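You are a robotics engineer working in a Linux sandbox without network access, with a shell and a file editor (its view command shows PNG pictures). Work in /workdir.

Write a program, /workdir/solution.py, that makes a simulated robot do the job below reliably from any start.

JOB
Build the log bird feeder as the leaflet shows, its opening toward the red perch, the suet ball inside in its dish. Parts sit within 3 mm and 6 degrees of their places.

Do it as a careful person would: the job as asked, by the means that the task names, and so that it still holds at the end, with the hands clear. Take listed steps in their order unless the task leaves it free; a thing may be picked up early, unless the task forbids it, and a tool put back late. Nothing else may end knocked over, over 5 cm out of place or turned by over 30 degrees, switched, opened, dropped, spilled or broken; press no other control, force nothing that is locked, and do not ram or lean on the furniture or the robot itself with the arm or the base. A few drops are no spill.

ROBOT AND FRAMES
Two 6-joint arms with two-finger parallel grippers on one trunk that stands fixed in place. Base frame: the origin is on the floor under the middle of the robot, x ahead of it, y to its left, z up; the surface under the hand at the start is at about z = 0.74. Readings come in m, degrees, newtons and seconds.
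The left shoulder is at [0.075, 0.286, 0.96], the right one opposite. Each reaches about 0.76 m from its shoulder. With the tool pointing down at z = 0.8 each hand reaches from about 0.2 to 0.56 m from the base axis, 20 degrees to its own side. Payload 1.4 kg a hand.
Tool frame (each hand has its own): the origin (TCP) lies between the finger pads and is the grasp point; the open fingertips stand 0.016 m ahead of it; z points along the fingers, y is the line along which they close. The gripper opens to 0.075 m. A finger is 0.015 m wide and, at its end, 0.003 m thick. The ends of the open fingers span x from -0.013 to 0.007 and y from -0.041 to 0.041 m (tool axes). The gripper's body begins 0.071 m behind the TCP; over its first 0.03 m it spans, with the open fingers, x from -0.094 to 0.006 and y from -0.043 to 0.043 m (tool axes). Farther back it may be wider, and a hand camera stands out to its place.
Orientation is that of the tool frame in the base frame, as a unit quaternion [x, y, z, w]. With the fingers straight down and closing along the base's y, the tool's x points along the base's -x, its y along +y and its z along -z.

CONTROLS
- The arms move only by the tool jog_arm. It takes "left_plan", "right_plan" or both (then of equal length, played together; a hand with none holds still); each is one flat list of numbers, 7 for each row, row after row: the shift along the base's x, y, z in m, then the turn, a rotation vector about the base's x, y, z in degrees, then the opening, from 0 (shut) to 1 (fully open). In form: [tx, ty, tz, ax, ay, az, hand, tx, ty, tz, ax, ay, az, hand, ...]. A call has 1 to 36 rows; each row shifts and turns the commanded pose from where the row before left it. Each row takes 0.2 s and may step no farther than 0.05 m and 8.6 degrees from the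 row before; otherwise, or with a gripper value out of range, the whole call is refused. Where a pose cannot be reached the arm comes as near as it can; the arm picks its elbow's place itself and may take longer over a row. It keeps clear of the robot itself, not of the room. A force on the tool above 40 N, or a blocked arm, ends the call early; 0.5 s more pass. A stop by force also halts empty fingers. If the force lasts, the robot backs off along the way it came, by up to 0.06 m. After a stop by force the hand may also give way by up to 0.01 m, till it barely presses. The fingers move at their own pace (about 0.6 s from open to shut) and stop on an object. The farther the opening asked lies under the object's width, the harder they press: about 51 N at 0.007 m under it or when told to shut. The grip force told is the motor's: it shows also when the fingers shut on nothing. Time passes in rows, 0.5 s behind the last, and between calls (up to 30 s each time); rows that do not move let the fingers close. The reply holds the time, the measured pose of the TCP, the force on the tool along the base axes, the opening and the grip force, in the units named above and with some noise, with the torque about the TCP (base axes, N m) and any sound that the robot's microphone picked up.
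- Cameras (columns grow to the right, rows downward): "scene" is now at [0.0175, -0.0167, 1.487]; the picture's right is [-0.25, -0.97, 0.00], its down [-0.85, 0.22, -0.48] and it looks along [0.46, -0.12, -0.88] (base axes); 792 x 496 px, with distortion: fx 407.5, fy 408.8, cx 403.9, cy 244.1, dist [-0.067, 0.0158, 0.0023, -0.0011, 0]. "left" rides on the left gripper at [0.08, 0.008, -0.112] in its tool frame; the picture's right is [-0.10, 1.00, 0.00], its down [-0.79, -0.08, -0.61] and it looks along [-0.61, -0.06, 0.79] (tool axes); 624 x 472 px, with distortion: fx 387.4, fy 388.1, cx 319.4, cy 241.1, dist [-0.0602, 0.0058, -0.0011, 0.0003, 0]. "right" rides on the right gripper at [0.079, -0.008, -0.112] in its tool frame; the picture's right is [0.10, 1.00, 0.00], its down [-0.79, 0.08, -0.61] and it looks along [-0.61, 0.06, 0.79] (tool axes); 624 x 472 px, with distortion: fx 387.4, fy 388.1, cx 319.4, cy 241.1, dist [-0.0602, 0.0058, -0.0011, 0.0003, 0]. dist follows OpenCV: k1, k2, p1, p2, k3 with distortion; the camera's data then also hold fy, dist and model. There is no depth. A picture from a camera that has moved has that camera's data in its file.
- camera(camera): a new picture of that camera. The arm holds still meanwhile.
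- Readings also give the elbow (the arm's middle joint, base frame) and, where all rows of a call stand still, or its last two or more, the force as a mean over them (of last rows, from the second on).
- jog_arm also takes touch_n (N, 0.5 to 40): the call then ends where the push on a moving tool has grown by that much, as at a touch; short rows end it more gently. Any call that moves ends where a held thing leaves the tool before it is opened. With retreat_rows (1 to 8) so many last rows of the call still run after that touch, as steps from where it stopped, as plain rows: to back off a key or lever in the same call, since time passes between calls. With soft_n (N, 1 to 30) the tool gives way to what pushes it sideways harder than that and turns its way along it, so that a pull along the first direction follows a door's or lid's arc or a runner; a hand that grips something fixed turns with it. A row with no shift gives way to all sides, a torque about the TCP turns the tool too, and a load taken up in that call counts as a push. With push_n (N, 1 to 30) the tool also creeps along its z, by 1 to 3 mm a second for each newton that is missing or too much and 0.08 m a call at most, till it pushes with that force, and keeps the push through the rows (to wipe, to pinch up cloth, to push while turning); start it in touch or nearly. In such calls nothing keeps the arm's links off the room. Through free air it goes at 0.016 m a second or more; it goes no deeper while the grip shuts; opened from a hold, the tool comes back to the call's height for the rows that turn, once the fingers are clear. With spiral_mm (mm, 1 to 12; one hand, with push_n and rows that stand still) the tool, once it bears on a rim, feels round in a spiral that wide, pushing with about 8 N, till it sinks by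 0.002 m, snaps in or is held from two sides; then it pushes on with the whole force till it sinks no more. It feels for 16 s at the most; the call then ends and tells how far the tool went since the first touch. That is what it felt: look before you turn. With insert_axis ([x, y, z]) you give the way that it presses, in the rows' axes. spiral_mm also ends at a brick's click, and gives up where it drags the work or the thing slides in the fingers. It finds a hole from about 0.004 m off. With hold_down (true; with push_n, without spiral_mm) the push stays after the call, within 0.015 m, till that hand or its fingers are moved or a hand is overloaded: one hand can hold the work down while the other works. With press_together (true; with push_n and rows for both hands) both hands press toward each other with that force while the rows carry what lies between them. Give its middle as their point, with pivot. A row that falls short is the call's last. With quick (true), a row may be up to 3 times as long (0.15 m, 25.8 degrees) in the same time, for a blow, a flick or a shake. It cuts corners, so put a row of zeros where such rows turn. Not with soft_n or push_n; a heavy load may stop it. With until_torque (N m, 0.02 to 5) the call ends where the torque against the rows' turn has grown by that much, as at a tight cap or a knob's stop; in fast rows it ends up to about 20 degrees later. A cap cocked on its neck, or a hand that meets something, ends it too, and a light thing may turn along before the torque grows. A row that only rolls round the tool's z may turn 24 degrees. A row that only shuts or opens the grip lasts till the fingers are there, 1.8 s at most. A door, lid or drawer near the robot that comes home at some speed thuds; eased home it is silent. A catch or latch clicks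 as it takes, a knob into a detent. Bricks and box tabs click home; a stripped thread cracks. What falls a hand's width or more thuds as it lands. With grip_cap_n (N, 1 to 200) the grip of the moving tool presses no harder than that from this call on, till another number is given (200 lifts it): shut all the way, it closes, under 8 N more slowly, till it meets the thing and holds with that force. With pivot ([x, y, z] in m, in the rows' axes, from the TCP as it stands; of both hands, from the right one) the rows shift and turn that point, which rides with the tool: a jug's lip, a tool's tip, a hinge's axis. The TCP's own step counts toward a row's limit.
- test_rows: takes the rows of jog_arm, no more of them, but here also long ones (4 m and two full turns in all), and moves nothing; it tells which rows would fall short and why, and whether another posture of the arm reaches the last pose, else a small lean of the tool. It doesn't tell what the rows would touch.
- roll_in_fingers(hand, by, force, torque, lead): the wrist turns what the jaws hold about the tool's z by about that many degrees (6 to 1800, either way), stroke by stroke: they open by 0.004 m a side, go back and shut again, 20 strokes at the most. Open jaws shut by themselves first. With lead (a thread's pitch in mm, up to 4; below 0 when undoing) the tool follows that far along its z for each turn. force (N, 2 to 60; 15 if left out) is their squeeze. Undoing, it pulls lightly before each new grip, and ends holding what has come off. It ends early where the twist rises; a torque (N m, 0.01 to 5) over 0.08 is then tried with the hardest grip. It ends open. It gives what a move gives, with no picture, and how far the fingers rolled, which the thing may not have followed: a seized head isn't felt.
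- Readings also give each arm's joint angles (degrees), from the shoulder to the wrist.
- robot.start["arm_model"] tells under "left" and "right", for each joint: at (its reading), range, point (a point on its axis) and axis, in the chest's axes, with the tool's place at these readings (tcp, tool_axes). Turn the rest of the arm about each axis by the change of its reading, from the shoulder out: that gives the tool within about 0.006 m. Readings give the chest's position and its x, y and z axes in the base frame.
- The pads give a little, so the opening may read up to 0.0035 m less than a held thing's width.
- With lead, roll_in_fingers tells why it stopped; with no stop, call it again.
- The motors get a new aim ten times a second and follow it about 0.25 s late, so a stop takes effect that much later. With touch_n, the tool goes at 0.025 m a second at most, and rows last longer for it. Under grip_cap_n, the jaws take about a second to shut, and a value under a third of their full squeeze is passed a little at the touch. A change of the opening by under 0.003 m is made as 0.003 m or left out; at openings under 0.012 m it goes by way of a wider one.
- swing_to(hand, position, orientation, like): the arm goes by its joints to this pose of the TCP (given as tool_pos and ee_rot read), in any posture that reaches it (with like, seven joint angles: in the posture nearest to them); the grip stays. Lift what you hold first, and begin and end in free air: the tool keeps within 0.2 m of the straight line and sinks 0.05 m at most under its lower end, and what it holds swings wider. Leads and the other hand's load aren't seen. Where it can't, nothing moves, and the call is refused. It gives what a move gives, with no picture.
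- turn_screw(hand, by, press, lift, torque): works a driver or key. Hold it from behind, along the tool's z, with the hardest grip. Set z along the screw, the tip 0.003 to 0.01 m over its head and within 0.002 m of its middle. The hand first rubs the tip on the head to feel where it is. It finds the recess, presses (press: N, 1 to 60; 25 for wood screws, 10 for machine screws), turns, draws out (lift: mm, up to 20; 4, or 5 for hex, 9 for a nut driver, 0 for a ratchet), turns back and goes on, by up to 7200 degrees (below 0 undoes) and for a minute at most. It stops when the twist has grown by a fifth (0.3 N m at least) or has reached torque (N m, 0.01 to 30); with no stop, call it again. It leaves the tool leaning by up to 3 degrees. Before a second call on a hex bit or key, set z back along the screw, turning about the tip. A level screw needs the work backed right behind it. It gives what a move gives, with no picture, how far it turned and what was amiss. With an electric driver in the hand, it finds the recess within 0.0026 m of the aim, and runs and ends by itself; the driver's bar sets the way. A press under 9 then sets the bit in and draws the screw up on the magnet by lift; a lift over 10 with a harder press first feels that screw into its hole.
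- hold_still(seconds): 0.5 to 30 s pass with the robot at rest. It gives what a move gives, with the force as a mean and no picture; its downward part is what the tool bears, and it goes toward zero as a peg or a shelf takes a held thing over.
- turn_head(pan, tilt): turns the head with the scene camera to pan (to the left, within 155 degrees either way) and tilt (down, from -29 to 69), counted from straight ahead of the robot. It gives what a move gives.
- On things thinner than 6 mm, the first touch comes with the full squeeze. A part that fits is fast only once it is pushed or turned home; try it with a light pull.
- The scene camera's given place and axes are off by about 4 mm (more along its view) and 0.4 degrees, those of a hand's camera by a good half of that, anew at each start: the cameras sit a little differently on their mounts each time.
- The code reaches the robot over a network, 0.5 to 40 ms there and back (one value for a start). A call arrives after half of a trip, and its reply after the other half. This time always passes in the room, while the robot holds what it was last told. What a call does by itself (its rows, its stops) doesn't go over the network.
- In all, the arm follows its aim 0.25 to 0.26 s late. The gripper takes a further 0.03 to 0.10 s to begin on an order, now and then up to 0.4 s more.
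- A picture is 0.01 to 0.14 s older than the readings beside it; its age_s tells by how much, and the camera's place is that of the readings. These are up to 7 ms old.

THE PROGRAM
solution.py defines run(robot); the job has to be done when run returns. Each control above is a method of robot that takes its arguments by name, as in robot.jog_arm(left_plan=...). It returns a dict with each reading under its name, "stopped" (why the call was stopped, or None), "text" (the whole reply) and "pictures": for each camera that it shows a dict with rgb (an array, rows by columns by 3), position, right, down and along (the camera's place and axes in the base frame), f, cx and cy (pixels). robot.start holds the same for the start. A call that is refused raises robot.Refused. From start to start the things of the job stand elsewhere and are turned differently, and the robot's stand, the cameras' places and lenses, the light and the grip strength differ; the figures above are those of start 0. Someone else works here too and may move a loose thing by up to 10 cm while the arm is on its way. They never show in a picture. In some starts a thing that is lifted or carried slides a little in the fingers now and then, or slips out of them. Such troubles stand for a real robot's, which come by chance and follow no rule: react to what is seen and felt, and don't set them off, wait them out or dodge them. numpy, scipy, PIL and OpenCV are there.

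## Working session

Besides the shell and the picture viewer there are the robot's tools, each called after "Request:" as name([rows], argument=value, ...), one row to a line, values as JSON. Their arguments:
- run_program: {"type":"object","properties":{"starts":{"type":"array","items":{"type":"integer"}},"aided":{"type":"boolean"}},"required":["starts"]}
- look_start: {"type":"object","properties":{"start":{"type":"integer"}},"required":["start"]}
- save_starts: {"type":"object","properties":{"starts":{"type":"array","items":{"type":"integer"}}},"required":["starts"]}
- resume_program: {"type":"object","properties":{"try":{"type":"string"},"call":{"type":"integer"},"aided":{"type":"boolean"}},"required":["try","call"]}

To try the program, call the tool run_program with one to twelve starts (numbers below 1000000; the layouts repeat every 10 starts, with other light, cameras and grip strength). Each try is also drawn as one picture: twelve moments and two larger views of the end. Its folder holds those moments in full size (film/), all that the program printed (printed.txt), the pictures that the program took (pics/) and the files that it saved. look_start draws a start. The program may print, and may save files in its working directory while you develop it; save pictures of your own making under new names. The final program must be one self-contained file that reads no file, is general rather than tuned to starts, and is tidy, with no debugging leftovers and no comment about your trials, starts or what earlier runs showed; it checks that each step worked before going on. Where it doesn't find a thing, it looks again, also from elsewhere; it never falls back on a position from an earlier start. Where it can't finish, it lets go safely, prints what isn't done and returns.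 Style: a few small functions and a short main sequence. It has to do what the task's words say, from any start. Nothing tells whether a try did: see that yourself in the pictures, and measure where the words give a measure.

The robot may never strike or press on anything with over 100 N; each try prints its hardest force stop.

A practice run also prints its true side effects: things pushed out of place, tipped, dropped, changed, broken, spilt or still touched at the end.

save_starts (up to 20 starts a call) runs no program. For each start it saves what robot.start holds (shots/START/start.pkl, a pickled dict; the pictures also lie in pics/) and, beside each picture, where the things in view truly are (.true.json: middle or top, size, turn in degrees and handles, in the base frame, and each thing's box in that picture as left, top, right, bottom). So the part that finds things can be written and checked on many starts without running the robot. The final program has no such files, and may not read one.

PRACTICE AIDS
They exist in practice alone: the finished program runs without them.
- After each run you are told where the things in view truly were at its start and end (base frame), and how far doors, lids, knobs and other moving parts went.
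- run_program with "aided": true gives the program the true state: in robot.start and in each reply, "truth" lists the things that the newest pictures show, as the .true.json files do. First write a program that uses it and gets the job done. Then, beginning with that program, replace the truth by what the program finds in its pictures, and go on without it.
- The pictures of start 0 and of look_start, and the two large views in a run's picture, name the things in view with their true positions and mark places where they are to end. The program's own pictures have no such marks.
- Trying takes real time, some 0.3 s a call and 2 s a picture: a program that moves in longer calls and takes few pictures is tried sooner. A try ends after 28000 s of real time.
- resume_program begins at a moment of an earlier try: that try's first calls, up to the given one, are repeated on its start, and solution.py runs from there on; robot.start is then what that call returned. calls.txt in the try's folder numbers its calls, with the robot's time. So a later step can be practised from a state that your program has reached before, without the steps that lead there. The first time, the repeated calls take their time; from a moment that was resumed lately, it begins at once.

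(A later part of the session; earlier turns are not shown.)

```bash
cd /workdir; cat src/h_work.py
```

```text
# ---------------------------------------------------------------- what the robot knows of the table

COLOUR_GROUPS = [["leaflet"], ["base"], ["roof"] * 2, ["ridge"], ["long"] * 3 + ["stub"] * 2,
                 ["gable"] * 2 + ["cross"] * 4 + ["ball"], ["turret"], ["dish"]]
LOOK_ALIKES = {"cross": "gable", "gable": "cross"}
SEATED_SPREAD = spread([0.6, 0.6, 0.3], [0.6, 0.3, 0.5])
UNSEATED_SPREAD = spread([5, 3, 4], [8, 4, 3])
GRIPPED_SPREAD = spread([1, 0.7, 1], [0.6, 1, 0.6])
HELD_SPREAD = spread([1.5, 0.1, 1.5], [0.2, 1.5, 0.2])
SLID_SPREAD = spread([5, 0.05, 5], [0.1, 10, 0.1])


class Bench:
    """The two arms, the things on the table, and the looks that keep their poses up to date."""

    def __init__(self, robot):
        self.robot, self.arms = robot, [Arm(robot, side) for side in SIDE]
        self.limbs = [body for arm in self.arms for body in arm.bodies]
        self.things, self.strays, self.seated = [], [], {}
        self.table, self.outlines, self.strangers = None, [], list(self.arms)
        self.dice = np.random.default_rng(0)

    @property
    def base(self):
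        return next(iter(self.loose("base")), None)

    @property
    def holder(self):
        return next((arm for arm in self.arms if arm.held), None)

    @property
    def due(self):
        return next((step for step in STEPS if step.number not in self.seated), None)

    def loose(self, *kinds):
        return [thing for thing in self.things if thing.kind in kinds and not thing.parent]

    def missing(self, kinds):
        return list((Counter(kinds) - Counter(thing.kind for thing in self.things)).elements())

    def around(self, part):
        return [thing for thing in self.things if thing is not part] + self.limbs

    def other(self, arm):
        return self.arms[arm is self.arms[0]]

    def nearer_arm(self, point):
        return min(self.arms, key=lambda arm: arm.distance(point))

    def ground(self, without=(), also=()):
        return Ground(self.table, [thing for thing in self.things if thing not in without] + list(also))

    def route(self, arm, posture):
        return way_to(arm, posture, self.ground([arm.held], self.other(arm).bodies))

    def park(self, arm):
        if length(arm.aim - arm.rest) > 0.1:
            arm.follow([arm.rest] if self.table is None else self.route(arm, arm.rest))

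    def forget(self, part):
        """Marks a part as gone astray, so that the next survey searches for it."""
        part.attach(None)
        self.things.remove(part)
        self.strays.append(part)
        self.seated = {number: other for number, other in self.seated.items() if other is not part}

    def head_view(self):
        picture = self.robot.camera(camera="scene")["pictures"]["scene"]
        return View(picture, Body(camera_pose(picture)))

    def survey(self):
        """Looks over the table with the arms out of the way, and from elsewhere for what is missing or astray."""
        for part in [thing for thing in self.things if thing.parent]:
            if part not in [*self.seated.values(), *(arm.held for arm in self.arms)]:
                self.forget(part)
        for arm in sorted(self.arms, key=lambda arm: bool(arm.held)):
            self.park(arm)
        known, view, (pan, tilt) = list(self.things), self.head_view(), self.robot.start["head pan, tilt"]
        if not self.take_stock(view):
            for aside in (-20, 20):
                self.robot.turn_head(pan=pan + aside, tilt=tilt - 5)
                self.take_stock(self.head_view())
            self.robot.turn_head(pan=pan, tilt=tilt)
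        if not self.base:
            raise Trouble("the base is not to be seen")
        while self.strangers:
            self.get_to_know(self.strangers[-1])
            self.strangers.pop()
        if not self.holder:
            self.round_up(view, [thing for thing in self.loose(*FACES) if thing not in known])

    def take_stock(self, view):
        """Forgets what is no longer in its place, searches the bare table for what is missing and tells whether all is found."""
        if self.table is None:
            self.table = on_plane(view, cloth_outline(view))[:, :2]
        if self.base:
            self.follow_up(view)
        search = Search(view, self.things + self.limbs)
        for group in COLOUR_GROUPS:
            self.things += search.find(self.missing(group))
            if group == ["leaflet"]:
                search.keep_within(cloth_outline(view))
        for thing in self.loose("leaflet", *FACES):
            thing.prior = thing.local, leeway(thing, 3, 0.2 / thing.shape.high[0])
        return not self.missing(sum(COLOUR_GROUPS, []))

    def follow_up(self, view):
        """Fits the known things to a view from the head, and forgets those that it does not bear out."""
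        def attempt():
            priors = {thing: (thing.local, leeway(thing, 3, 3)) for thing in self.things if not thing.parent}
            self.outlines = fit([view], self.things, priors, (4, 2), self.limbs)[0]
            return self.support(house)[0], self.outlines, {thing: thing.local for thing in priors}

        house = [self.base, *self.seated.values()]
        best = attempt()
        if best[0] < 0.4:
            align_roughly(view, house, self.base, leeway(self.base, 50, 15), self.limbs)
            best = max(best, attempt(), key=itemgetter(0))
        _, self.outlines, poses = best
        place(poses)
        for part in self.loose(*FACES):
            if not self.seen(part, 0.42):
                self.forget(part)
        for part in house[1:]:
            if part.kind not in FAINT_EDGES and not self.seen(part, 0.18, 12):
                self.forget(part)

    def round_up(self, view, found):
        """Looks closely for each part that is missing or was astray, as it may lie on something."""
        kinds = Counter(self.missing(step.kind for step in STEPS)) | Counter(stray.kind for stray in self.strays)
        for kind in kinds.elements():
            leads = [part for part in found if part.kind == kind][:1]
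            self.things, found = ([thing for thing in things if thing not in leads] for things in (self.things, found))
            strays, clues = [stray for stray in self.strays if stray.kind == kind][:1], Clues(view, self.around(None))
            guesses = [part.local for part in leads] + tumbled_poses([clues], kind)[:1] + [stray.local for stray in strays]
            self.strays = [stray for stray in self.strays if stray not in strays]
            elsewhere = on_table(*self.dice.uniform((0.25, -0.6), (0.7, 0.5)), 0)
            self.things += self.inspect(kind, clues, [*guesses, elsewhere]) or leads
        for step in STEPS:
            for part in self.loose(step.kind):
                if step.number not in self.seated and self.sits(part, step):
                    self.put_in_seat(part, step)
                    self.seated[step.number] = part

    def inspect(self, kind, from_head, guesses):
        """Views each place where a part may be from two sides, until it is found."""
        for T in guesses:
            point = np.minimum(apply(T, SHAPES[kind].middle), [1, 1, TABLE_Z + 0.08]) + 0.07 * UP
            arm, clues = self.nearer_arm(point), [from_head]
            for aside in (-40, 40):
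                self.watch(arm, point, arm.bearing(point) + aside, 0.22, 0)
                self.look(arm)
                clues.append(Clues(self.outlines[0].view, self.around(None)))
            self.park(arm)
            if part := locate(clues, kind, guesses, self.things):
                part.prior, part.inspected = (part.local, leeway(part, 3, 3)), True
                return [part]

    def seat_of(self, part, step):
        """Of the seat's equal poses the one nearest to the part's, in the base's frame."""
        return min(step.seat @ symmetries(part.kind), key=lambda T: length(offset(self.base.world @ T, part.world)[3:]))

    def put_in_seat(self, part, step):
        part.local, part.parent = self.seat_of(part, step), self.base
        part.prior = part.local, spread([3, 3, 0.5], 0.5) if part.kind == "ball" else SEATED_SPREAD

    def sits(self, part, step):
        middle = pose(part.shape.middle)
        error = offset(self.base.world @ self.seat_of(part, step) @ middle, part.world @ middle)
        return length(error[:3]) < 0.006 if part.kind == "ball" else length(error[:3]) < 0.0027 and length(error[3:]) < 4 * DEG

    def support(self, things):
        shares, amounts = np.array([outline.support(things) for outline in self.outlines]).T
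        return shares @ amounts / (amounts.sum() + 1e-6), amounts.sum()

    def seen(self, thing, share=0.28, least=4):
        """Whether the last look agrees with the thing's pose, or had no view of it."""
        found, amount = self.support([thing])
        return found > share * FAINT_EDGES.get(thing.kind, 1) or amount < least

    def look(self, *arms, at=None, guesses=()):
        """Fits the hands and the things around them to new pictures; a part looked at may have moved."""
        views = [View(arm.picture(), arm.camera) for arm in arms]
        hands = {arm.hand: arm.expect() for arm in arms}
        things = [t for t in self.things if any(v.holds(v.project(apply(t.world, t.shape.spots)), -30).any() for v in views)]
        things = things or [self.base]
        movers = [body for body in dict.fromkeys(b for thing in things for b in thing.chain()) if body.prior]
        before = {body: body.local for body in [*hands, *movers]}
        held = [arm.held for arm in self.arms if arm.held]
        standing = [thing for thing in things if thing not in held]

        def attempt(poses, searches=(), reaches=(10, 5, 3, 2)):
            place(poses)
            for search in searches:
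                align_roughly(*search)
            self.outlines, doubts = fit(views, things, hands | {body: body.prior for body in movers}, reaches, self.limbs)
            return self.support(things)[0], self.outlines, doubts, {body: body.local for body in before}

        best = attempt(before)
        searches = [(outline.view, standing, hand, doubt, self.limbs + held) for outline, (hand, (_, doubt)) in zip(self.outlines, hands.items())
                    if outline.support(standing)[0] < 0.45 or doubt[:3, :3].trace() > 0.007 ** 2]
        if searches:
            best = max(best, attempt(before, searches), key=itemgetter(0))
        place(best[3])
        if at in things and self.find_again(views, at, guesses):
            best = attempt({}, reaches=(4, 2))
        share, self.outlines, doubts, _ = best
        if share < 0.2:
            return place(before)
        for arm in arms:
            arm.learn(doubts[arm.hand])
        for thing in standing:
            if thing.prior and not thing.parent:
                thing.prior = thing.local, doubts[thing] + leeway(thing, 0.5, 0.4)

    def find_again(self, views, part, guesses):
        """Tests whether a part has slid in the fingers, been moved on the table or missed its seat."""
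        mover = part if part.prior else part.parent
        freedom = SLID_SPREAD if mover is not part else UNSEATED_SPREAD if part.parent else leeway(part, 25, 10)
        moved_on = refit(views, part, mover, freedom, self.around(part), guesses)
        if moved_on:
            mover.prior = mover.local, mover.prior[1]
        return moved_on

    def mistaken(self, part):
        """Whether the last look shows the part to be its look-alike, in which case all such parts are sorted anew."""
        if part.kind not in LOOK_ALIKES or part.parent:
            return False
        search, kinds = Search(self.outlines[0].view, self.around(part)), (part.kind, LOOK_ALIKES[part.kind])
        (own, _, _), (other, sure, twin) = (search.judged(kind, part.local) for kind in kinds)
        if sure and other > 1.3 * own:
            self.things = [thing for thing in self.things if thing not in self.loose(*kinds)] + [twin]
        return twin in self.things

    def watch(self, arm, point, bearing, distance, best_tilt=26):
        """Points an arm's camera at a point, looking along about that bearing."""
        arm.grip = FULL_OPENING
        aside, tilt, farther = np.meshgrid([-24, -12, 0, 12, 24], range(0, 56, 6), [0, 0.02, 0.05, 0.1])
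        sight = turn("y", -30) @ shift(z=-distance - farther) @ turn("y", 30) @ pose(-MOUNTS[arm.side][:3, 3])
        tools = (pose(point) @ turn("z", bearing + aside) @ turn("y", -tilt) @ DOWN @ sight).reshape(-1, 4, 4)
        cost = effort(arm, shift(z=-0.015) @ tools, arm.grip, self.ground(also=self.other(arm).bodies), 0.015)
        cost += (farther * 10 + np.abs(tilt - best_tilt) / 40 + (aside / 35) ** 2).ravel() + nearness(arm, tools, self.other(arm))
        if np.isfinite(cost.min()):
            arm.follow(self.route(arm, arm.angles_for(tools[cost.argmin()])))

    def get_to_know(self, arm):
        """Looks at the table from several postures to learn the arm's errors."""
        near = sorted(self.things, key=lambda thing: arm.distance(thing.world[:3, 3]))[:8]
        bearings = sorted(arm.bearing(thing.middle) for thing in near)
        postures = np.array([(bearings[4], 30, 80, 62, 0, 0), (bearings[2], 35, 85, 45, 0, 70), (bearings[5], 22, 108, 22, 0, -35)]) * DEG
        pictures = []
        for posture in postures[::-1]:
            arm.follow(self.route(arm, posture))
            pictures.append(arm.picture())
        arm.find_fingers(pictures)
        for posture in postures:
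            arm.follow(self.route(arm, posture))
            self.look(arm)
        self.park(arm)


def place(poses):
    for body, local in poses.items():
        body.local = local


# ---------------------------------------------------------------- handling the parts

GRIP_FORCE = {"ball": 3.5, "dish": 16, "turret": 25}
AIM_CHANGES = np.array([(0, 0), (0, 0), (-3, 0), (3, 0), (0, 2), (0, -2)]) * MM


def stray(points, T, wanted, way):
    """How far points at one pose lie from those at another: the most across a way, and the most along it."""
    apart = apply(T, points) - apply(wanted, points)
    return length(apart - np.outer(apart @ way, way)).max(), (apart @ way).max()


def confirm(bench, part, expected_at):
    if bench.mistaken(part):
        raise Trouble(f"what was taken for a {part.kind} is none")
    bare = bench.outlines[0].view.bareness(part) > 0.2 and part.kind != "dish" and not part.inspected
    if bare or not bench.seen(part, 0.12 if part.inspected else 0.28) or length(part.middle - expected_at) > 0.012:
        bench.forget(part)
        raise Trouble(f"the {part.kind} is not where it was")


def hover(bench, arm, part, goal, way, tolerance, helpers=(), first_gap=0.0):
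    """Travels to where goal() says, from the given way, and corrects by sight until the hand is there."""
    was_at = part.middle
    for attempt in range(5):
        gap = first_gap * (attempt == 0)
        start = pose(way * (gap + 0.015)) @ goal()
        far = length(offset(start, arm.hand.world) * [1, 1, 1, 0.2, 0.2, 0.2]) > 0.04
        arm.glide(pose(way * gap) @ goal(), start, bench.route(arm, arm.angles_for(start))[:-1] if far else ())
        arm.settle()
        bench.look(arm, *helpers, at=part)
        if not part.parent:
            confirm(bench, part, was_at)
        points = apply(arm.held_pose(), arm.held.shape.corners * 0.7) if arm.held else PAD
        if stray(points, arm.hand.world, goal(), way)[0] < tolerance and not gap:
            return


def close_on(arm, part, hold, approach):
    miss = offset(part.world @ approach, arm.hand.world) * [1, 0, 1, 0, 1, 0]
    for force in (7, 200):
        arm.set_grip(0, grip_cap_n=min(force, GRIP_FORCE.get(part.kind, force)))
    if arm.opening < hold.width * 0.6:
        arm.set_grip(hold.width + 0.02)
        raise Trouble(f"the fingers missed the {part.kind}")
    arm.held, arm.good_hold = part, np.allclose(hold.tools, approach, atol=0.15)
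    arm.pinch.local, arm.pinch.prior = PINCH, (PINCH, GRIPPED_SPREAD)
    part.local, part.parent, part.prior = inverse(hold.tools @ nudge(miss) @ PINCH), arm.pinch, None


def measure_hold(bench, arm, *helpers):
    bench.look(arm, *helpers, at=arm.held)
    arm.pinch.prior = arm.pinch.local, HELD_SPREAD


def let_go(arm, way, distance=0.045, onto=None):
    part, arm.held = arm.held, None
    if part.parent is arm.pinch:
        part.attach(onto)
        part.prior = part.local, spread(1, 1)
    arm.set_grip(arm.opening + RELEASE_GAP)
    arm.glide(pose(way * distance) @ arm.hand.world, pace=0.3)


def pick_up(bench, arm, part, pick):
    arm.grip = pick.opening
    hover(bench, arm, part, lambda: shift(z=0.045) @ part.world @ pick.approach, UP, 0.005)
    for _ in range(3):
        start = shift(z=0.04) @ part.world @ pick.approach
        arm.glide(part.world @ pick.approach, start, [arm.angles_for(start)])
        if arm.force[2] < 6:
            arm.settle()
        bench.look(arm)
        across, above = stray(PAD, arm.hand.world, part.world @ pick.approach, UP)
        if across < 0.003 and above < 0.0045:
            break
    for _ in range(3):
        if arm.force[2] > 9:
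            arm.glide(shift(z=0.002) @ arm.hand.world)
    close_on(arm, part, pick, pick.approach)
    arm.glide(shift(z=0.045) @ arm.hand.world, pace=0.3)
    measure_hold(bench, arm)


def draw_near(bench, arm, part):
    """Hooks the shut fingertips behind a part that is too far to grasp, and slides it toward the shoulder."""
    spots = apply(part.world, part.shape.spots)
    spot = min(spots[spots[:, 2] > part.middle[2]], key=arm.distance)
    homeward = unit((arm.shoulder[:3, 3] - spot) * [1, 1, 0])
    tip = np.r_[(0.93 * spot + 0.07 * part.middle - 0.023 * homeward)[:2], TABLE_Z + 0.009]
    tool = pose(tip) @ turn("z", arm.bearing(tip)) @ turn("y", -56) @ DOWN @ shift(-0.008, 0, -0.016)
    swept = np.vstack([apply(tool, hand_points(0)), spots]) + 0.04 * homeward + 0.01 * UP
    if arm.distance(spot) < 0.5 or np.isinf(bench.ground(bench.loose(*FACES)).crowding(swept)):
        raise Trouble(f"the {part.kind} cannot be grasped where it lies")
    arm.grip, hook = 0, inverse(part.world) @ tool
    hover(bench, arm, part, lambda: shift(z=0.05) @ part.world @ hook, UP, 0.005, first_gap=0.05)
    for step in (0 * UP, 0.005 * homeward - 0.01 * UP, 0.1 * homeward - 0.01 * UP, 0.1 * homeward + 0.06 * UP):
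        arm.glide(pose(step) @ part.world @ hook)
    bench.things.remove(part)


def set_down(bench, arm, spot):
    part = arm.held
    hover(bench, arm, part, lambda: shift(z=0.015) @ spot @ inverse(arm.held_pose()), UP, 0.008)
    arm.glide(spot @ inverse(arm.held_pose()))
    let_go(arm, UP)
    part.local = spot


def set_in(bench, arm, target, step):
    """Lowers the held part into its seat, and lets go once it is seen to have engaged."""
    part, helper, way = arm.held, bench.other(arm), (bench.base.world @ step.seat)[:3, 2]
    arm.follow(bench.route(arm, arm.angles_for(pose(way * (step.depth + 0.03)) @ target @ inverse(arm.held_pose()))), 0.8)
    bench.watch(helper, apply(target, part.shape.middle), -55 * SIDE[helper.side], 0.38)
    bench.look(arm, helper, at=part)
    if bench.support([bench.base, *bench.seated.values()])[0] < 0.2:
        raise Trouble("the base is not where it was")
    for change in AIM_CHANGES:
        aim = target @ shift(*change)
        hover(bench, arm, part, lambda: pose(way * (step.depth + 0.002)) @ aim @ inverse(arm.held_pose()), way, 0.0015, [helper])
        arm.glide(aim @ inverse(arm.held_pose()), pace=0.12)
        bench.look(arm, helper, at=part)
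        if stray(part.shape.corners * 0.6, part.world, target, way)[1] < step.depth * 0.33:
            break
        arm.glide(pose(way * (step.depth + 0.01)) @ arm.hand.world)
    else:
        arm.good_hold = False
        raise Trouble(f"the {part.kind} does not go into its seat")
    from_above = abs(arm.hand.world[:3, 1] @ way) < 0.5
    let_go(arm, way if from_above else -arm.hand.world[:3, 2], onto=bench.base)


def check_seat(bench, arm, part, step):
    """Looks with both hands whether a part that was let go sits in its seat."""
    let_go_at = part.local
    for bearing in (None, 50, 0):
        if bearing is not None:
            bench.watch(arm, part.middle, -bearing * SIDE[arm.side], 0.24)
        bench.put_in_seat(part, step)
        bench.look(arm, bench.other(arm), at=part, guesses=[let_go_at])
        if bench.sits(part, step) and bench.seen(part, 0.2):
            bench.seated[step.number] = part
            return
    raise Trouble(f"the {part.kind} does not sit right")


def hand_over(bench, giver, meeting, hold):
    part, taker = giver.held, bench.other(giver)
    giver.follow(bench.route(giver, giver.angles_for(meeting @ inverse(giver.held_pose()))), 0.8)
    taker.grip, way = min(hold.width + 0.025, FULL_OPENING), -(part.world @ hold.tools)[:3, 2]
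    hover(bench, taker, part, lambda: part.world @ hold.tools @ shift(z=-0.04), way, 0.0025, [giver], 0.025)
    taker.glide(part.world @ hold.tools)
    bench.look(taker, giver)
    close_on(taker, part, hold, hold.tools)
    let_go(giver, -giver.hand.world[:3, 2], 0.06)
    measure_hold(bench, taker, giver)
    bench.park(giver)


def recover(bench):
    """After trouble: draws the hands back and looks over the table."""
    for arm in sorted(bench.arms, key=lambda arm: bool(arm.held)):
        if length(arm.aim - arm.rest) < 0.1:
            continue
        arm.unlucky.append(arm.q)
        if not arm.held:
            arm.set_grip(max(arm.grip, arm.opening + RELEASE_GAP * (arm.grip == 0)))
        arm.glide(shift(z=0.03) @ arm.hand.world if arm.held else arm.hand.world @ shift(z=-0.04))
    bench.survey()


# ---------------------------------------------------------------- the job

MOST_TRIES = 16


def easiest(bench, parts, ground):
    """Of some parts the one that is easiest to pick up: the cost, the part and each arm's picks."""
    for skews in (3, 60):
        options = [(part, [(arm, picks_of(part, arm, ground, skews)) for arm in bench.arms]) for part in parts]
        best = min(((min(picks.cost.min(initial=99) for _, picks in each), part, each) for part, each in options), key=itemgetter(0))
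        if best[0] < EASY:
            break
    return best


def neighbours(bench, thing, distance):
    return [part for part in bench.loose(*FACES) if 0 < length((part.world - thing.world)[:2, 3]) < distance]


def walled_in_later(bench):
    """A part behind the base that the finished walls would make hard to reach."""
    house = [Body(step.seat, step.kind, bench.base) for step in STEPS]
    for part in neighbours(bench, bench.base, 0.28):
        due = max(i for i, step in enumerate(STEPS) if step.kind == part.kind)
        if part.world[0, 3] > bench.base.world[0, 3] + 0.04:
            later = easiest(bench, [part], bench.ground(also=house[:due]))[0]
            if later > EASY + 1 and later > easiest(bench, [part], bench.ground())[0] * 1.2 + 2:
                return part


def in_the_way(bench, part, cost):
    """A neighbour that is better moved before the part is picked up."""
    for thing in neighbours(bench, part, 0.17) if cost > 2 * EASY else ():
        if easiest(bench, [part], bench.ground([thing]))[0] + easiest(bench, [thing], bench.ground())[0] + EASY < cost:
            return thing


def propped_up(bench):
    """The highest of the parts that have fallen onto other things."""
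    return max((part for part in bench.loose(*FACES) if not lies_flat(part)), key=lambda part: part.middle[2], default=None)


def journey(bench, part, to_seat=True):
    seat = bench.base.world @ bench.due.seat if to_seat and part.kind == bench.due.kind else None
    return Journey(part.kind, seat, bench.arms, bench.ground([part]))


def fetch(bench):
    """Picks up the part that is due, or one that has to be moved before it."""
    part = propped_up(bench) or walled_in_later(bench)
    if not part:
        if not bench.loose(bench.due.kind):
            raise Trouble(f"the {bench.due.kind} is not to be seen")
        cost, part, _ = easiest(bench, bench.loose(bench.due.kind), bench.ground())
        part = in_the_way(bench, part, cost) or part
    leg = journey(bench, part).next_leg(easiest(bench, [part], bench.ground())[2])
    arm = bench.nearer_arm(part.middle)
    if not leg.action or (part.kind == "roof" and arm.distance(part.middle) > 0.6 and leg.hold.cost > EASY):
        draw_near(bench, arm, part)
    else:
        pick_up(bench, leg.arm, part, leg.hold)


def carry_on(bench):
    """Takes the held part one leg further: to its seat if it is due, else to a handier place."""
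    arm, step = bench.holder, bench.due
    part, hold = arm.held, Holds(inverse(arm.held_pose())[None], np.array([arm.opening]), np.zeros(1))
    plan = journey(bench, part, arm.good_hold)
    leg = plan.next_leg([(arm, hold)])
    if leg.action == "seat":
        set_in(bench, arm, leg.target, step)
        check_seat(bench, arm, part, step)
    elif leg.action == "hand":
        hand_over(bench, arm, leg.target, leg.taker_hold)
    else:
        set_down(bench, arm, leg.target if leg.action else plan.last_resort(arm))


def advance(bench):
    if not bench.holder:
        fetch(bench)
    if bench.holder:
        carry_on(bench)
    if not bench.holder:
        bench.survey()


def went_well(action, bench):
    try:
        action(bench)
        return True
    except (Trouble, bench.robot.Refused) as trouble:
        print(f"Trouble: {trouble}")
        return False


def carry_out(action, bench):
    """Does something or recovers from its trouble; tells whether the work can go on."""
    return any(went_well(attempt, bench) for attempt in (action, recover, recover, recover))


def run(robot):
    bench, tries = Bench(robot), Counter()
    going = carry_out(Bench.survey, bench)
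    while going and bench.due and tries[bench.due.number] < MOST_TRIES:
        tries[bench.due.number] += 1
        going = carry_out(advance, bench)
    if bench.holder:
        bench.holder.good_hold = False
        carry_out(advance, bench)
    if bench.due:
        print("Not done:", ", ".join(step.kind for step in STEPS if step.number not in bench.seated))
```

```bash
cd /workdir; cat src/f_arm.py; cat src/e_kinematics.py
```

```text
# ---------------------------------------------------------------- one arm

MOUNTS = {side: nudge(np.r_[np.multiply(place, MM), np.multiply(lean, DEG)]) for side, place, lean in (
    ("left", (79.45, 7.85, -111.88), (-28.44, -31.35, 91.77)),
    ("right", (80.54, -8.78, -111.35), (-30.57, -27.72, 81.09)))}
FULL_OPENING = 0.075
PINCH = shift(0.001, 0, 0.008)
JOINT_FRICTION = np.array([0.1, 0.3, 0.3, 0.5, 0.6, 0.45]) * DEG

# How far the true arm may be from its readings: the shoulder's place, each joint's zero, its sag and its play
# under the hand's weight, the tool's place, and a rest that holds for nearby postures only.
ERROR_SIZES = np.sqrt(np.r_[spread(10, 1).diagonal(), (np.array([1.5, 1.5, 2, 3.5, 3, 3]) * DEG) ** 2,
                            (np.array([0.01, 1.5, 2, 4, 4, 4]) * DEG) ** 2,
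                            (np.array([0.01, 0.01, 0.01, 0.5, 0.5, 0.4]) * DEG) ** 2,
                            spread(1.5, 0.4).diagonal(), spread(1.5, 0.45).diagonal()])


class Trouble(Exception):
    """A step did not go as planned."""


def camera_pose(picture):
    axes = np.array([picture[name] for name in ("right", "down", "along")]).T
    return pose(picture["position"], Rotation.from_matrix(axes).as_matrix())


class Arm:
    """Moves one arm by joint angles and learns from its camera where the hand truly is."""

    def __init__(self, robot, side):
        self.robot, self.side = robot, side
        self.shoulder = shift(0.06, 0.3 * SIDE[side], robot.start["chest position"][2])
        self.errors, self.doubt = np.zeros((6, 6)), np.diag(ERROR_SIZES ** 2)
        self.forearm, self.wrist, self.hand = (Body(np.eye(4), kind) for kind in ("forearm", "wrist", "palm"))
        self.camera = Body(MOUNTS[side], None, self.hand)
        self.fingers = [Body(np.eye(4), "finger", self.hand) for _ in range(2)]
        self.bodies = [self.forearm, self.wrist, self.hand, *self.fingers]
        self.pinch = Body(PINCH, None, self.hand)
        self.held, self.good_hold, self.unlucky = None, True, []
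        self.grip, self.lag = FULL_OPENING, JOINT_FRICTION
        self.read(robot.start)
        self.aim = self.seen_at = self.q

    def read(self, reply):
        tool = pose(reply[self.side + "_tool_pos"], Rotation.from_quat(reply[self.side + "_ee_rot"]).as_matrix())
        self.q, self.opening = backward(inverse(self.shoulder) @ tool), reply[self.side + "_opening"]
        self.force = np.array(reply[self.side + "_wrist_force"])
        self.forearm.local, self.wrist.local, self.hand.local = self.links_at(self.q)
        for finger, sign in zip(self.fingers, (1, -1)):
            finger.local = np.diag([1, sign, 1, 1]) @ shift(y=self.opening / 2)

    def loads(self, q):
        levers = weight_levers(q)
        return np.stack([np.ones_like(levers), levers, np.tanh(levers / 0.008)], -2)

    def links_at(self, q):
        """The true poses of forearm, wrist and tool at these readings."""
        frames = joint_frames(q + (self.loads(q) * self.errors[1:4]).sum(-2))
        return self.shoulder @ nudge(self.errors[0]) @ [frames[2], frames[3], frames[6] @ nudge(self.errors[4:].sum(0))]

    def tool_at(self, q):
        return self.links_at(q)[2]

    def true_angles(self, T):
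        return backward(inverse(self.shoulder @ nudge(self.errors[0])) @ T @ inverse(nudge(self.errors[4:].sum(0))))

    def angles_for(self, T):
        """The readings at which the tool truly has these poses, or comes near them."""
        q = self.true_angles(T)
        return np.clip(q - (self.loads(q - self.errors[1]) * self.errors[1:4]).sum(-2), JOINT_LOW, JOINT_HIGH)

    def sensitivity(self):
        T, J = forward(self.q), jacobian(self.q)
        back = T[:3, :3].T
        carried = np.block([[back, back @ np.cross(T[:3, 3], np.eye(3))], [0 * back, back]])
        return np.hstack([carried, *(J * load for load in self.loads(self.q)), np.eye(6), np.eye(6)])

    def expect(self):
        """The pose that the hand should have now, and its covariance."""
        kept = np.r_[np.ones(30), np.full(6, 0.9 * math.exp(-length(self.q - self.seen_at) / 0.6))]
        self.errors[5] *= kept[-1]
        self.doubt = self.doubt * np.outer(kept, kept) + np.diag((1 - kept ** 2) * ERROR_SIZES ** 2)
        self.seen_at, self.hand.local, H = self.q, self.tool_at(self.q), self.sensitivity()
        return self.hand.local, H @ self.doubt @ H.T

    def learn(self, doubt):
        """Takes over the hand's pose as a fit has left it."""
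        H, seen = self.sensitivity(), self.hand.local
        before = H @ self.doubt @ H.T
        gain = self.doubt @ H.T @ np.linalg.inv(before)
        for _ in range(3):
            self.errors += (gain @ offset(self.tool_at(self.q), seen)).reshape(6, 6)
        self.doubt -= gain @ (before - doubt) @ gain.T

    @property
    def rest(self):
        """A posture out of the head's view; what the hand holds stays over the table."""
        return np.array([SIDE[self.side] * (25 if self.held else 80), 0, 103, 68, 0, 0]) * DEG

    def bearing(self, point):
        return math.atan2(*(point - self.shoulder[:3, 3])[1::-1]) / DEG

    def distance(self, point):
        return length((point - self.shoulder[:3, 3])[:2])

    def held_pose(self):
        return self.pinch.local @ self.held.local

    def picture(self):
        picture = self.robot.camera(camera=self.side)["pictures"][self.side]
        self.q = backward(inverse(self.shoulder) @ camera_pose(picture) @ inverse(MOUNTS[self.side]))
        return picture

    def find_fingers(self, pictures):
        """Measures how the camera sits on its mount: in the mean of unlike pictures only the fingers stay dark."""
        view, mount = View(pictures[0] | {"rgb": np.mean([p["rgb"] for p in pictures], 0)}, self.camera), MOUNTS[self.side]
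        view.chances[..., METAL] = np.interp(colour_features(view.rgb)[..., 0], (-0.5, -0.1), (1, 0))
        view.chances[..., CLOTH] = 1 - view.chances[..., METAL]

        def rated(start):
            self.camera.local = start
            outlines, _ = fit([view], self.fingers, {self.camera: (mount, spread([2, 2, 3], 0.25))}, (20, 12, 8, 5, 3), [self.hand])
            return outlines[0].support(self.fingers)[0], self.camera.local

        starts = [mount @ pose(np.multiply(step, MM)) for step in [(0, 0, 0), *box((-2, 2), (-2, 2), (-4, 4))]]
        self.camera.local = max(map(rated, starts), key=itemgetter(0))[1]

    def follow(self, path, pace=1.0, **options):
        """Goes straight from one set of joint angles to the next, at that share of the greatest speed."""
        rows = []
        for (a, b), share in zip(itertools.pairwise([self.aim, *path]), np.broadcast_to(pace, len(path))):
            fine = self.steps(a, b, 20)
            most = max(length(fine[:, :3]).max() / 0.045, length(fine[:, 3:]).max() / 8, np.abs(b - a).max() / 4)
            rows += list(self.steps(a, b, max(1, math.ceil(20 * most / share))))
        self.aim = path[-1]
        for part in np.array_split(np.c_[rows, np.full(len(rows), self.grip / FULL_OPENING)], math.ceil(len(rows) / 36)):
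            reply = self.robot.jog_arm(**{self.side + "_plan": part.ravel().tolist()}, **options)
            self.read(self.robot.hold_still(seconds=1.5) if reply["stopped"] else reply)
            self.check(reply)

    def check(self, reply):
        """Raises the trouble that has ended a move early, if any."""
        short_by = length((forward(self.q) - forward(self.aim))[:3, 3]) * ("out of reach" in reply["text"])
        if reply["stopped"] or short_by > 0.012:
            self.aim = self.q
        if self.held and self.opening < 0.0025:
            part, self.held, self.aim = self.held, None, self.q
            raise Trouble(f"the {part.kind} has slipped out of the fingers")
        if reply["stopped"] or short_by > (0.012 if "would meet" in reply["text"] else 0.05):
            raise Trouble(f"the {self.side} arm {reply['stopped'] or 'cannot get there'}")

    @staticmethod
    def steps(a, b, count):
        T = forward(np.linspace(a, b, count + 1))
        turns = Rotation.from_matrix(T[1:, :3, :3] @ T[:-1, :3, :3].transpose(0, 2, 1))
        return np.c_[np.diff(T[:, :3, 3], axis=0), turns.as_rotvec(degrees=True)]

    def line(self, start, goal):
        step = offset(start, goal)
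        shares = np.linspace(0, 1, 2 + int(length(step[:3]) / 0.007))
        return self.angles_for(np.array([start @ nudge(step * share) for share in shares]))

    def glide(self, goal, start=None, via=(), pace=0.2):
        """Moves the tool straight. From a given start, all joints first take up their play, so the stroke repeats well."""
        q = self.line(self.hand.world if start is None else start, goal)
        moving = np.abs(q[-1] - q[0]) > 0.7 * JOINT_FRICTION
        self.lag = np.where(moving, np.sign(q[-1] - q[0]) * JOINT_FRICTION, self.lag)
        run_up = [] if start is None else [*via, q[0] - 2.5 * self.lag, q[0] - 2.5 * self.lag, q[0] + self.lag]
        self.follow([*run_up, *(q[1:] + self.lag)], [0.8] * len(run_up) + [pace] * (len(q) - 1))

    def settle(self):
        """After a glide through free air: works out from the readings where the commanded pose has got to."""
        self.aim = self.q + self.lag

    def set_grip(self, opening, **options):
        self.grip = min(opening, FULL_OPENING)
        self.follow([self.aim], **options)
# ---------------------------------------------------------------- kinematics (joint angles in radians, in batches)

UPPER_ARM, FOREARM, ELBOW_BEND = 0.264, math.hypot(0.245, 0.06), math.atan2(0.06, 0.245)
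WRIST_LINK, WRIST_TO_TCP = 0.074, np.array([0.044, 0, 0.1663])
JOINT_LOW = np.array([-120, -60, 18, -86, -86, -116]) * DEG
JOINT_HIGH = np.array([120, 114, 160, 86, 86, 116]) * DEG
LINKS = [(shift(), 2), (shift(0.02), 1), (shift(z=UPPER_ARM) @ turn("y", -90), 1),
         (shift(0.245, 0, 0.06) @ turn("y", -90), 1), (shift(z=-WRIST_LINK), 0), (shift(), 2)]


def joint_frames(q):
    """The frames of the six joints and of the tool, seen from the shoulder."""
    T, frames = np.eye(4), []
    for (link, axis), angle in zip(LINKS, np.moveaxis(np.asarray(q), -1, 0)):
        i, j = (axis + 1) % 3, (axis + 2) % 3
        R = np.tile(np.eye(4), (*np.shape(angle), 1, 1))
        R[..., i, i] = R[..., j, j] = np.cos(angle)
        R[..., j, i], R[..., i, j] = np.sin(angle), -np.sin(angle)
        T = T @ link @ R
        frames.append(T)
    return frames + [T @ DOWN @ pose(WRIST_TO_TCP)]


def forward(q):
    return joint_frames(q)[-1]


def backward(T):
    """Joint angles for tool poses seen from the shoulder; the arm comes out stretched where they are out of reach."""
    x, y, z = np.moveaxis(T[..., :3, 3] - T[..., :3, :3] @ WRIST_TO_TCP, -1, 0)
    swing = np.arctan2(y, x)
    c, s = np.cos(swing)[..., None], np.sin(swing)[..., None]
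    M = T[..., :3, :3] @ DOWN[:3, :3]
    ahead, aside = c * M[..., 0, :] + s * M[..., 1, :], c * M[..., 1, :] - s * M[..., 0, :]
    pitch = np.arctan2(ahead[..., 2], M[..., 2, 2])
    out, up = np.hypot(x, y) - 0.02 + WRIST_LINK * np.sin(pitch), z + WRIST_LINK * np.cos(pitch)
    cosine = (out ** 2 + up ** 2 - UPPER_ARM ** 2 - FOREARM ** 2) / (2 * UPPER_ARM * FOREARM)
    bend = np.arccos(np.clip(cosine, -1, math.cos(5 * DEG)))
    lift = np.arctan2(out, up) - np.arctan2(FOREARM * np.sin(bend), UPPER_ARM + FOREARM * cosine)
    return np.stack([swing, lift, bend + ELBOW_BEND, pitch + math.pi - lift - bend - ELBOW_BEND,
                     np.arcsin(np.clip(-aside[..., 2], -1, 1)), np.arctan2(aside[..., 0], aside[..., 1])], -1)


def jacobian(q):
    """The tool's step, in its own axes, for each joint's turn."""
    *frames, tool = joint_frames(q)
    axes = np.array([F[:3, axis] for F, (_, axis) in zip(frames, LINKS)])
    levers = np.array([tool[:3, 3] - F[:3, 3] for F in frames])
    return np.c_[np.cross(axes, levers) @ tool[:3, :3], axes @ tool[:3, :3]].T


def weight_levers(q):
    """The lever (m) that the hand's weight has about each joint."""
    *frames, tool = joint_frames(q)
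    middle = tool[..., :3, :] @ [-0.035, 0, -0.1, 1]
    return np.stack([np.cross(middle - F[..., :3, 3], F[..., :3, axis])[..., 2]
                     for F, (_, axis) in zip(frames, LINKS)], -1)
```

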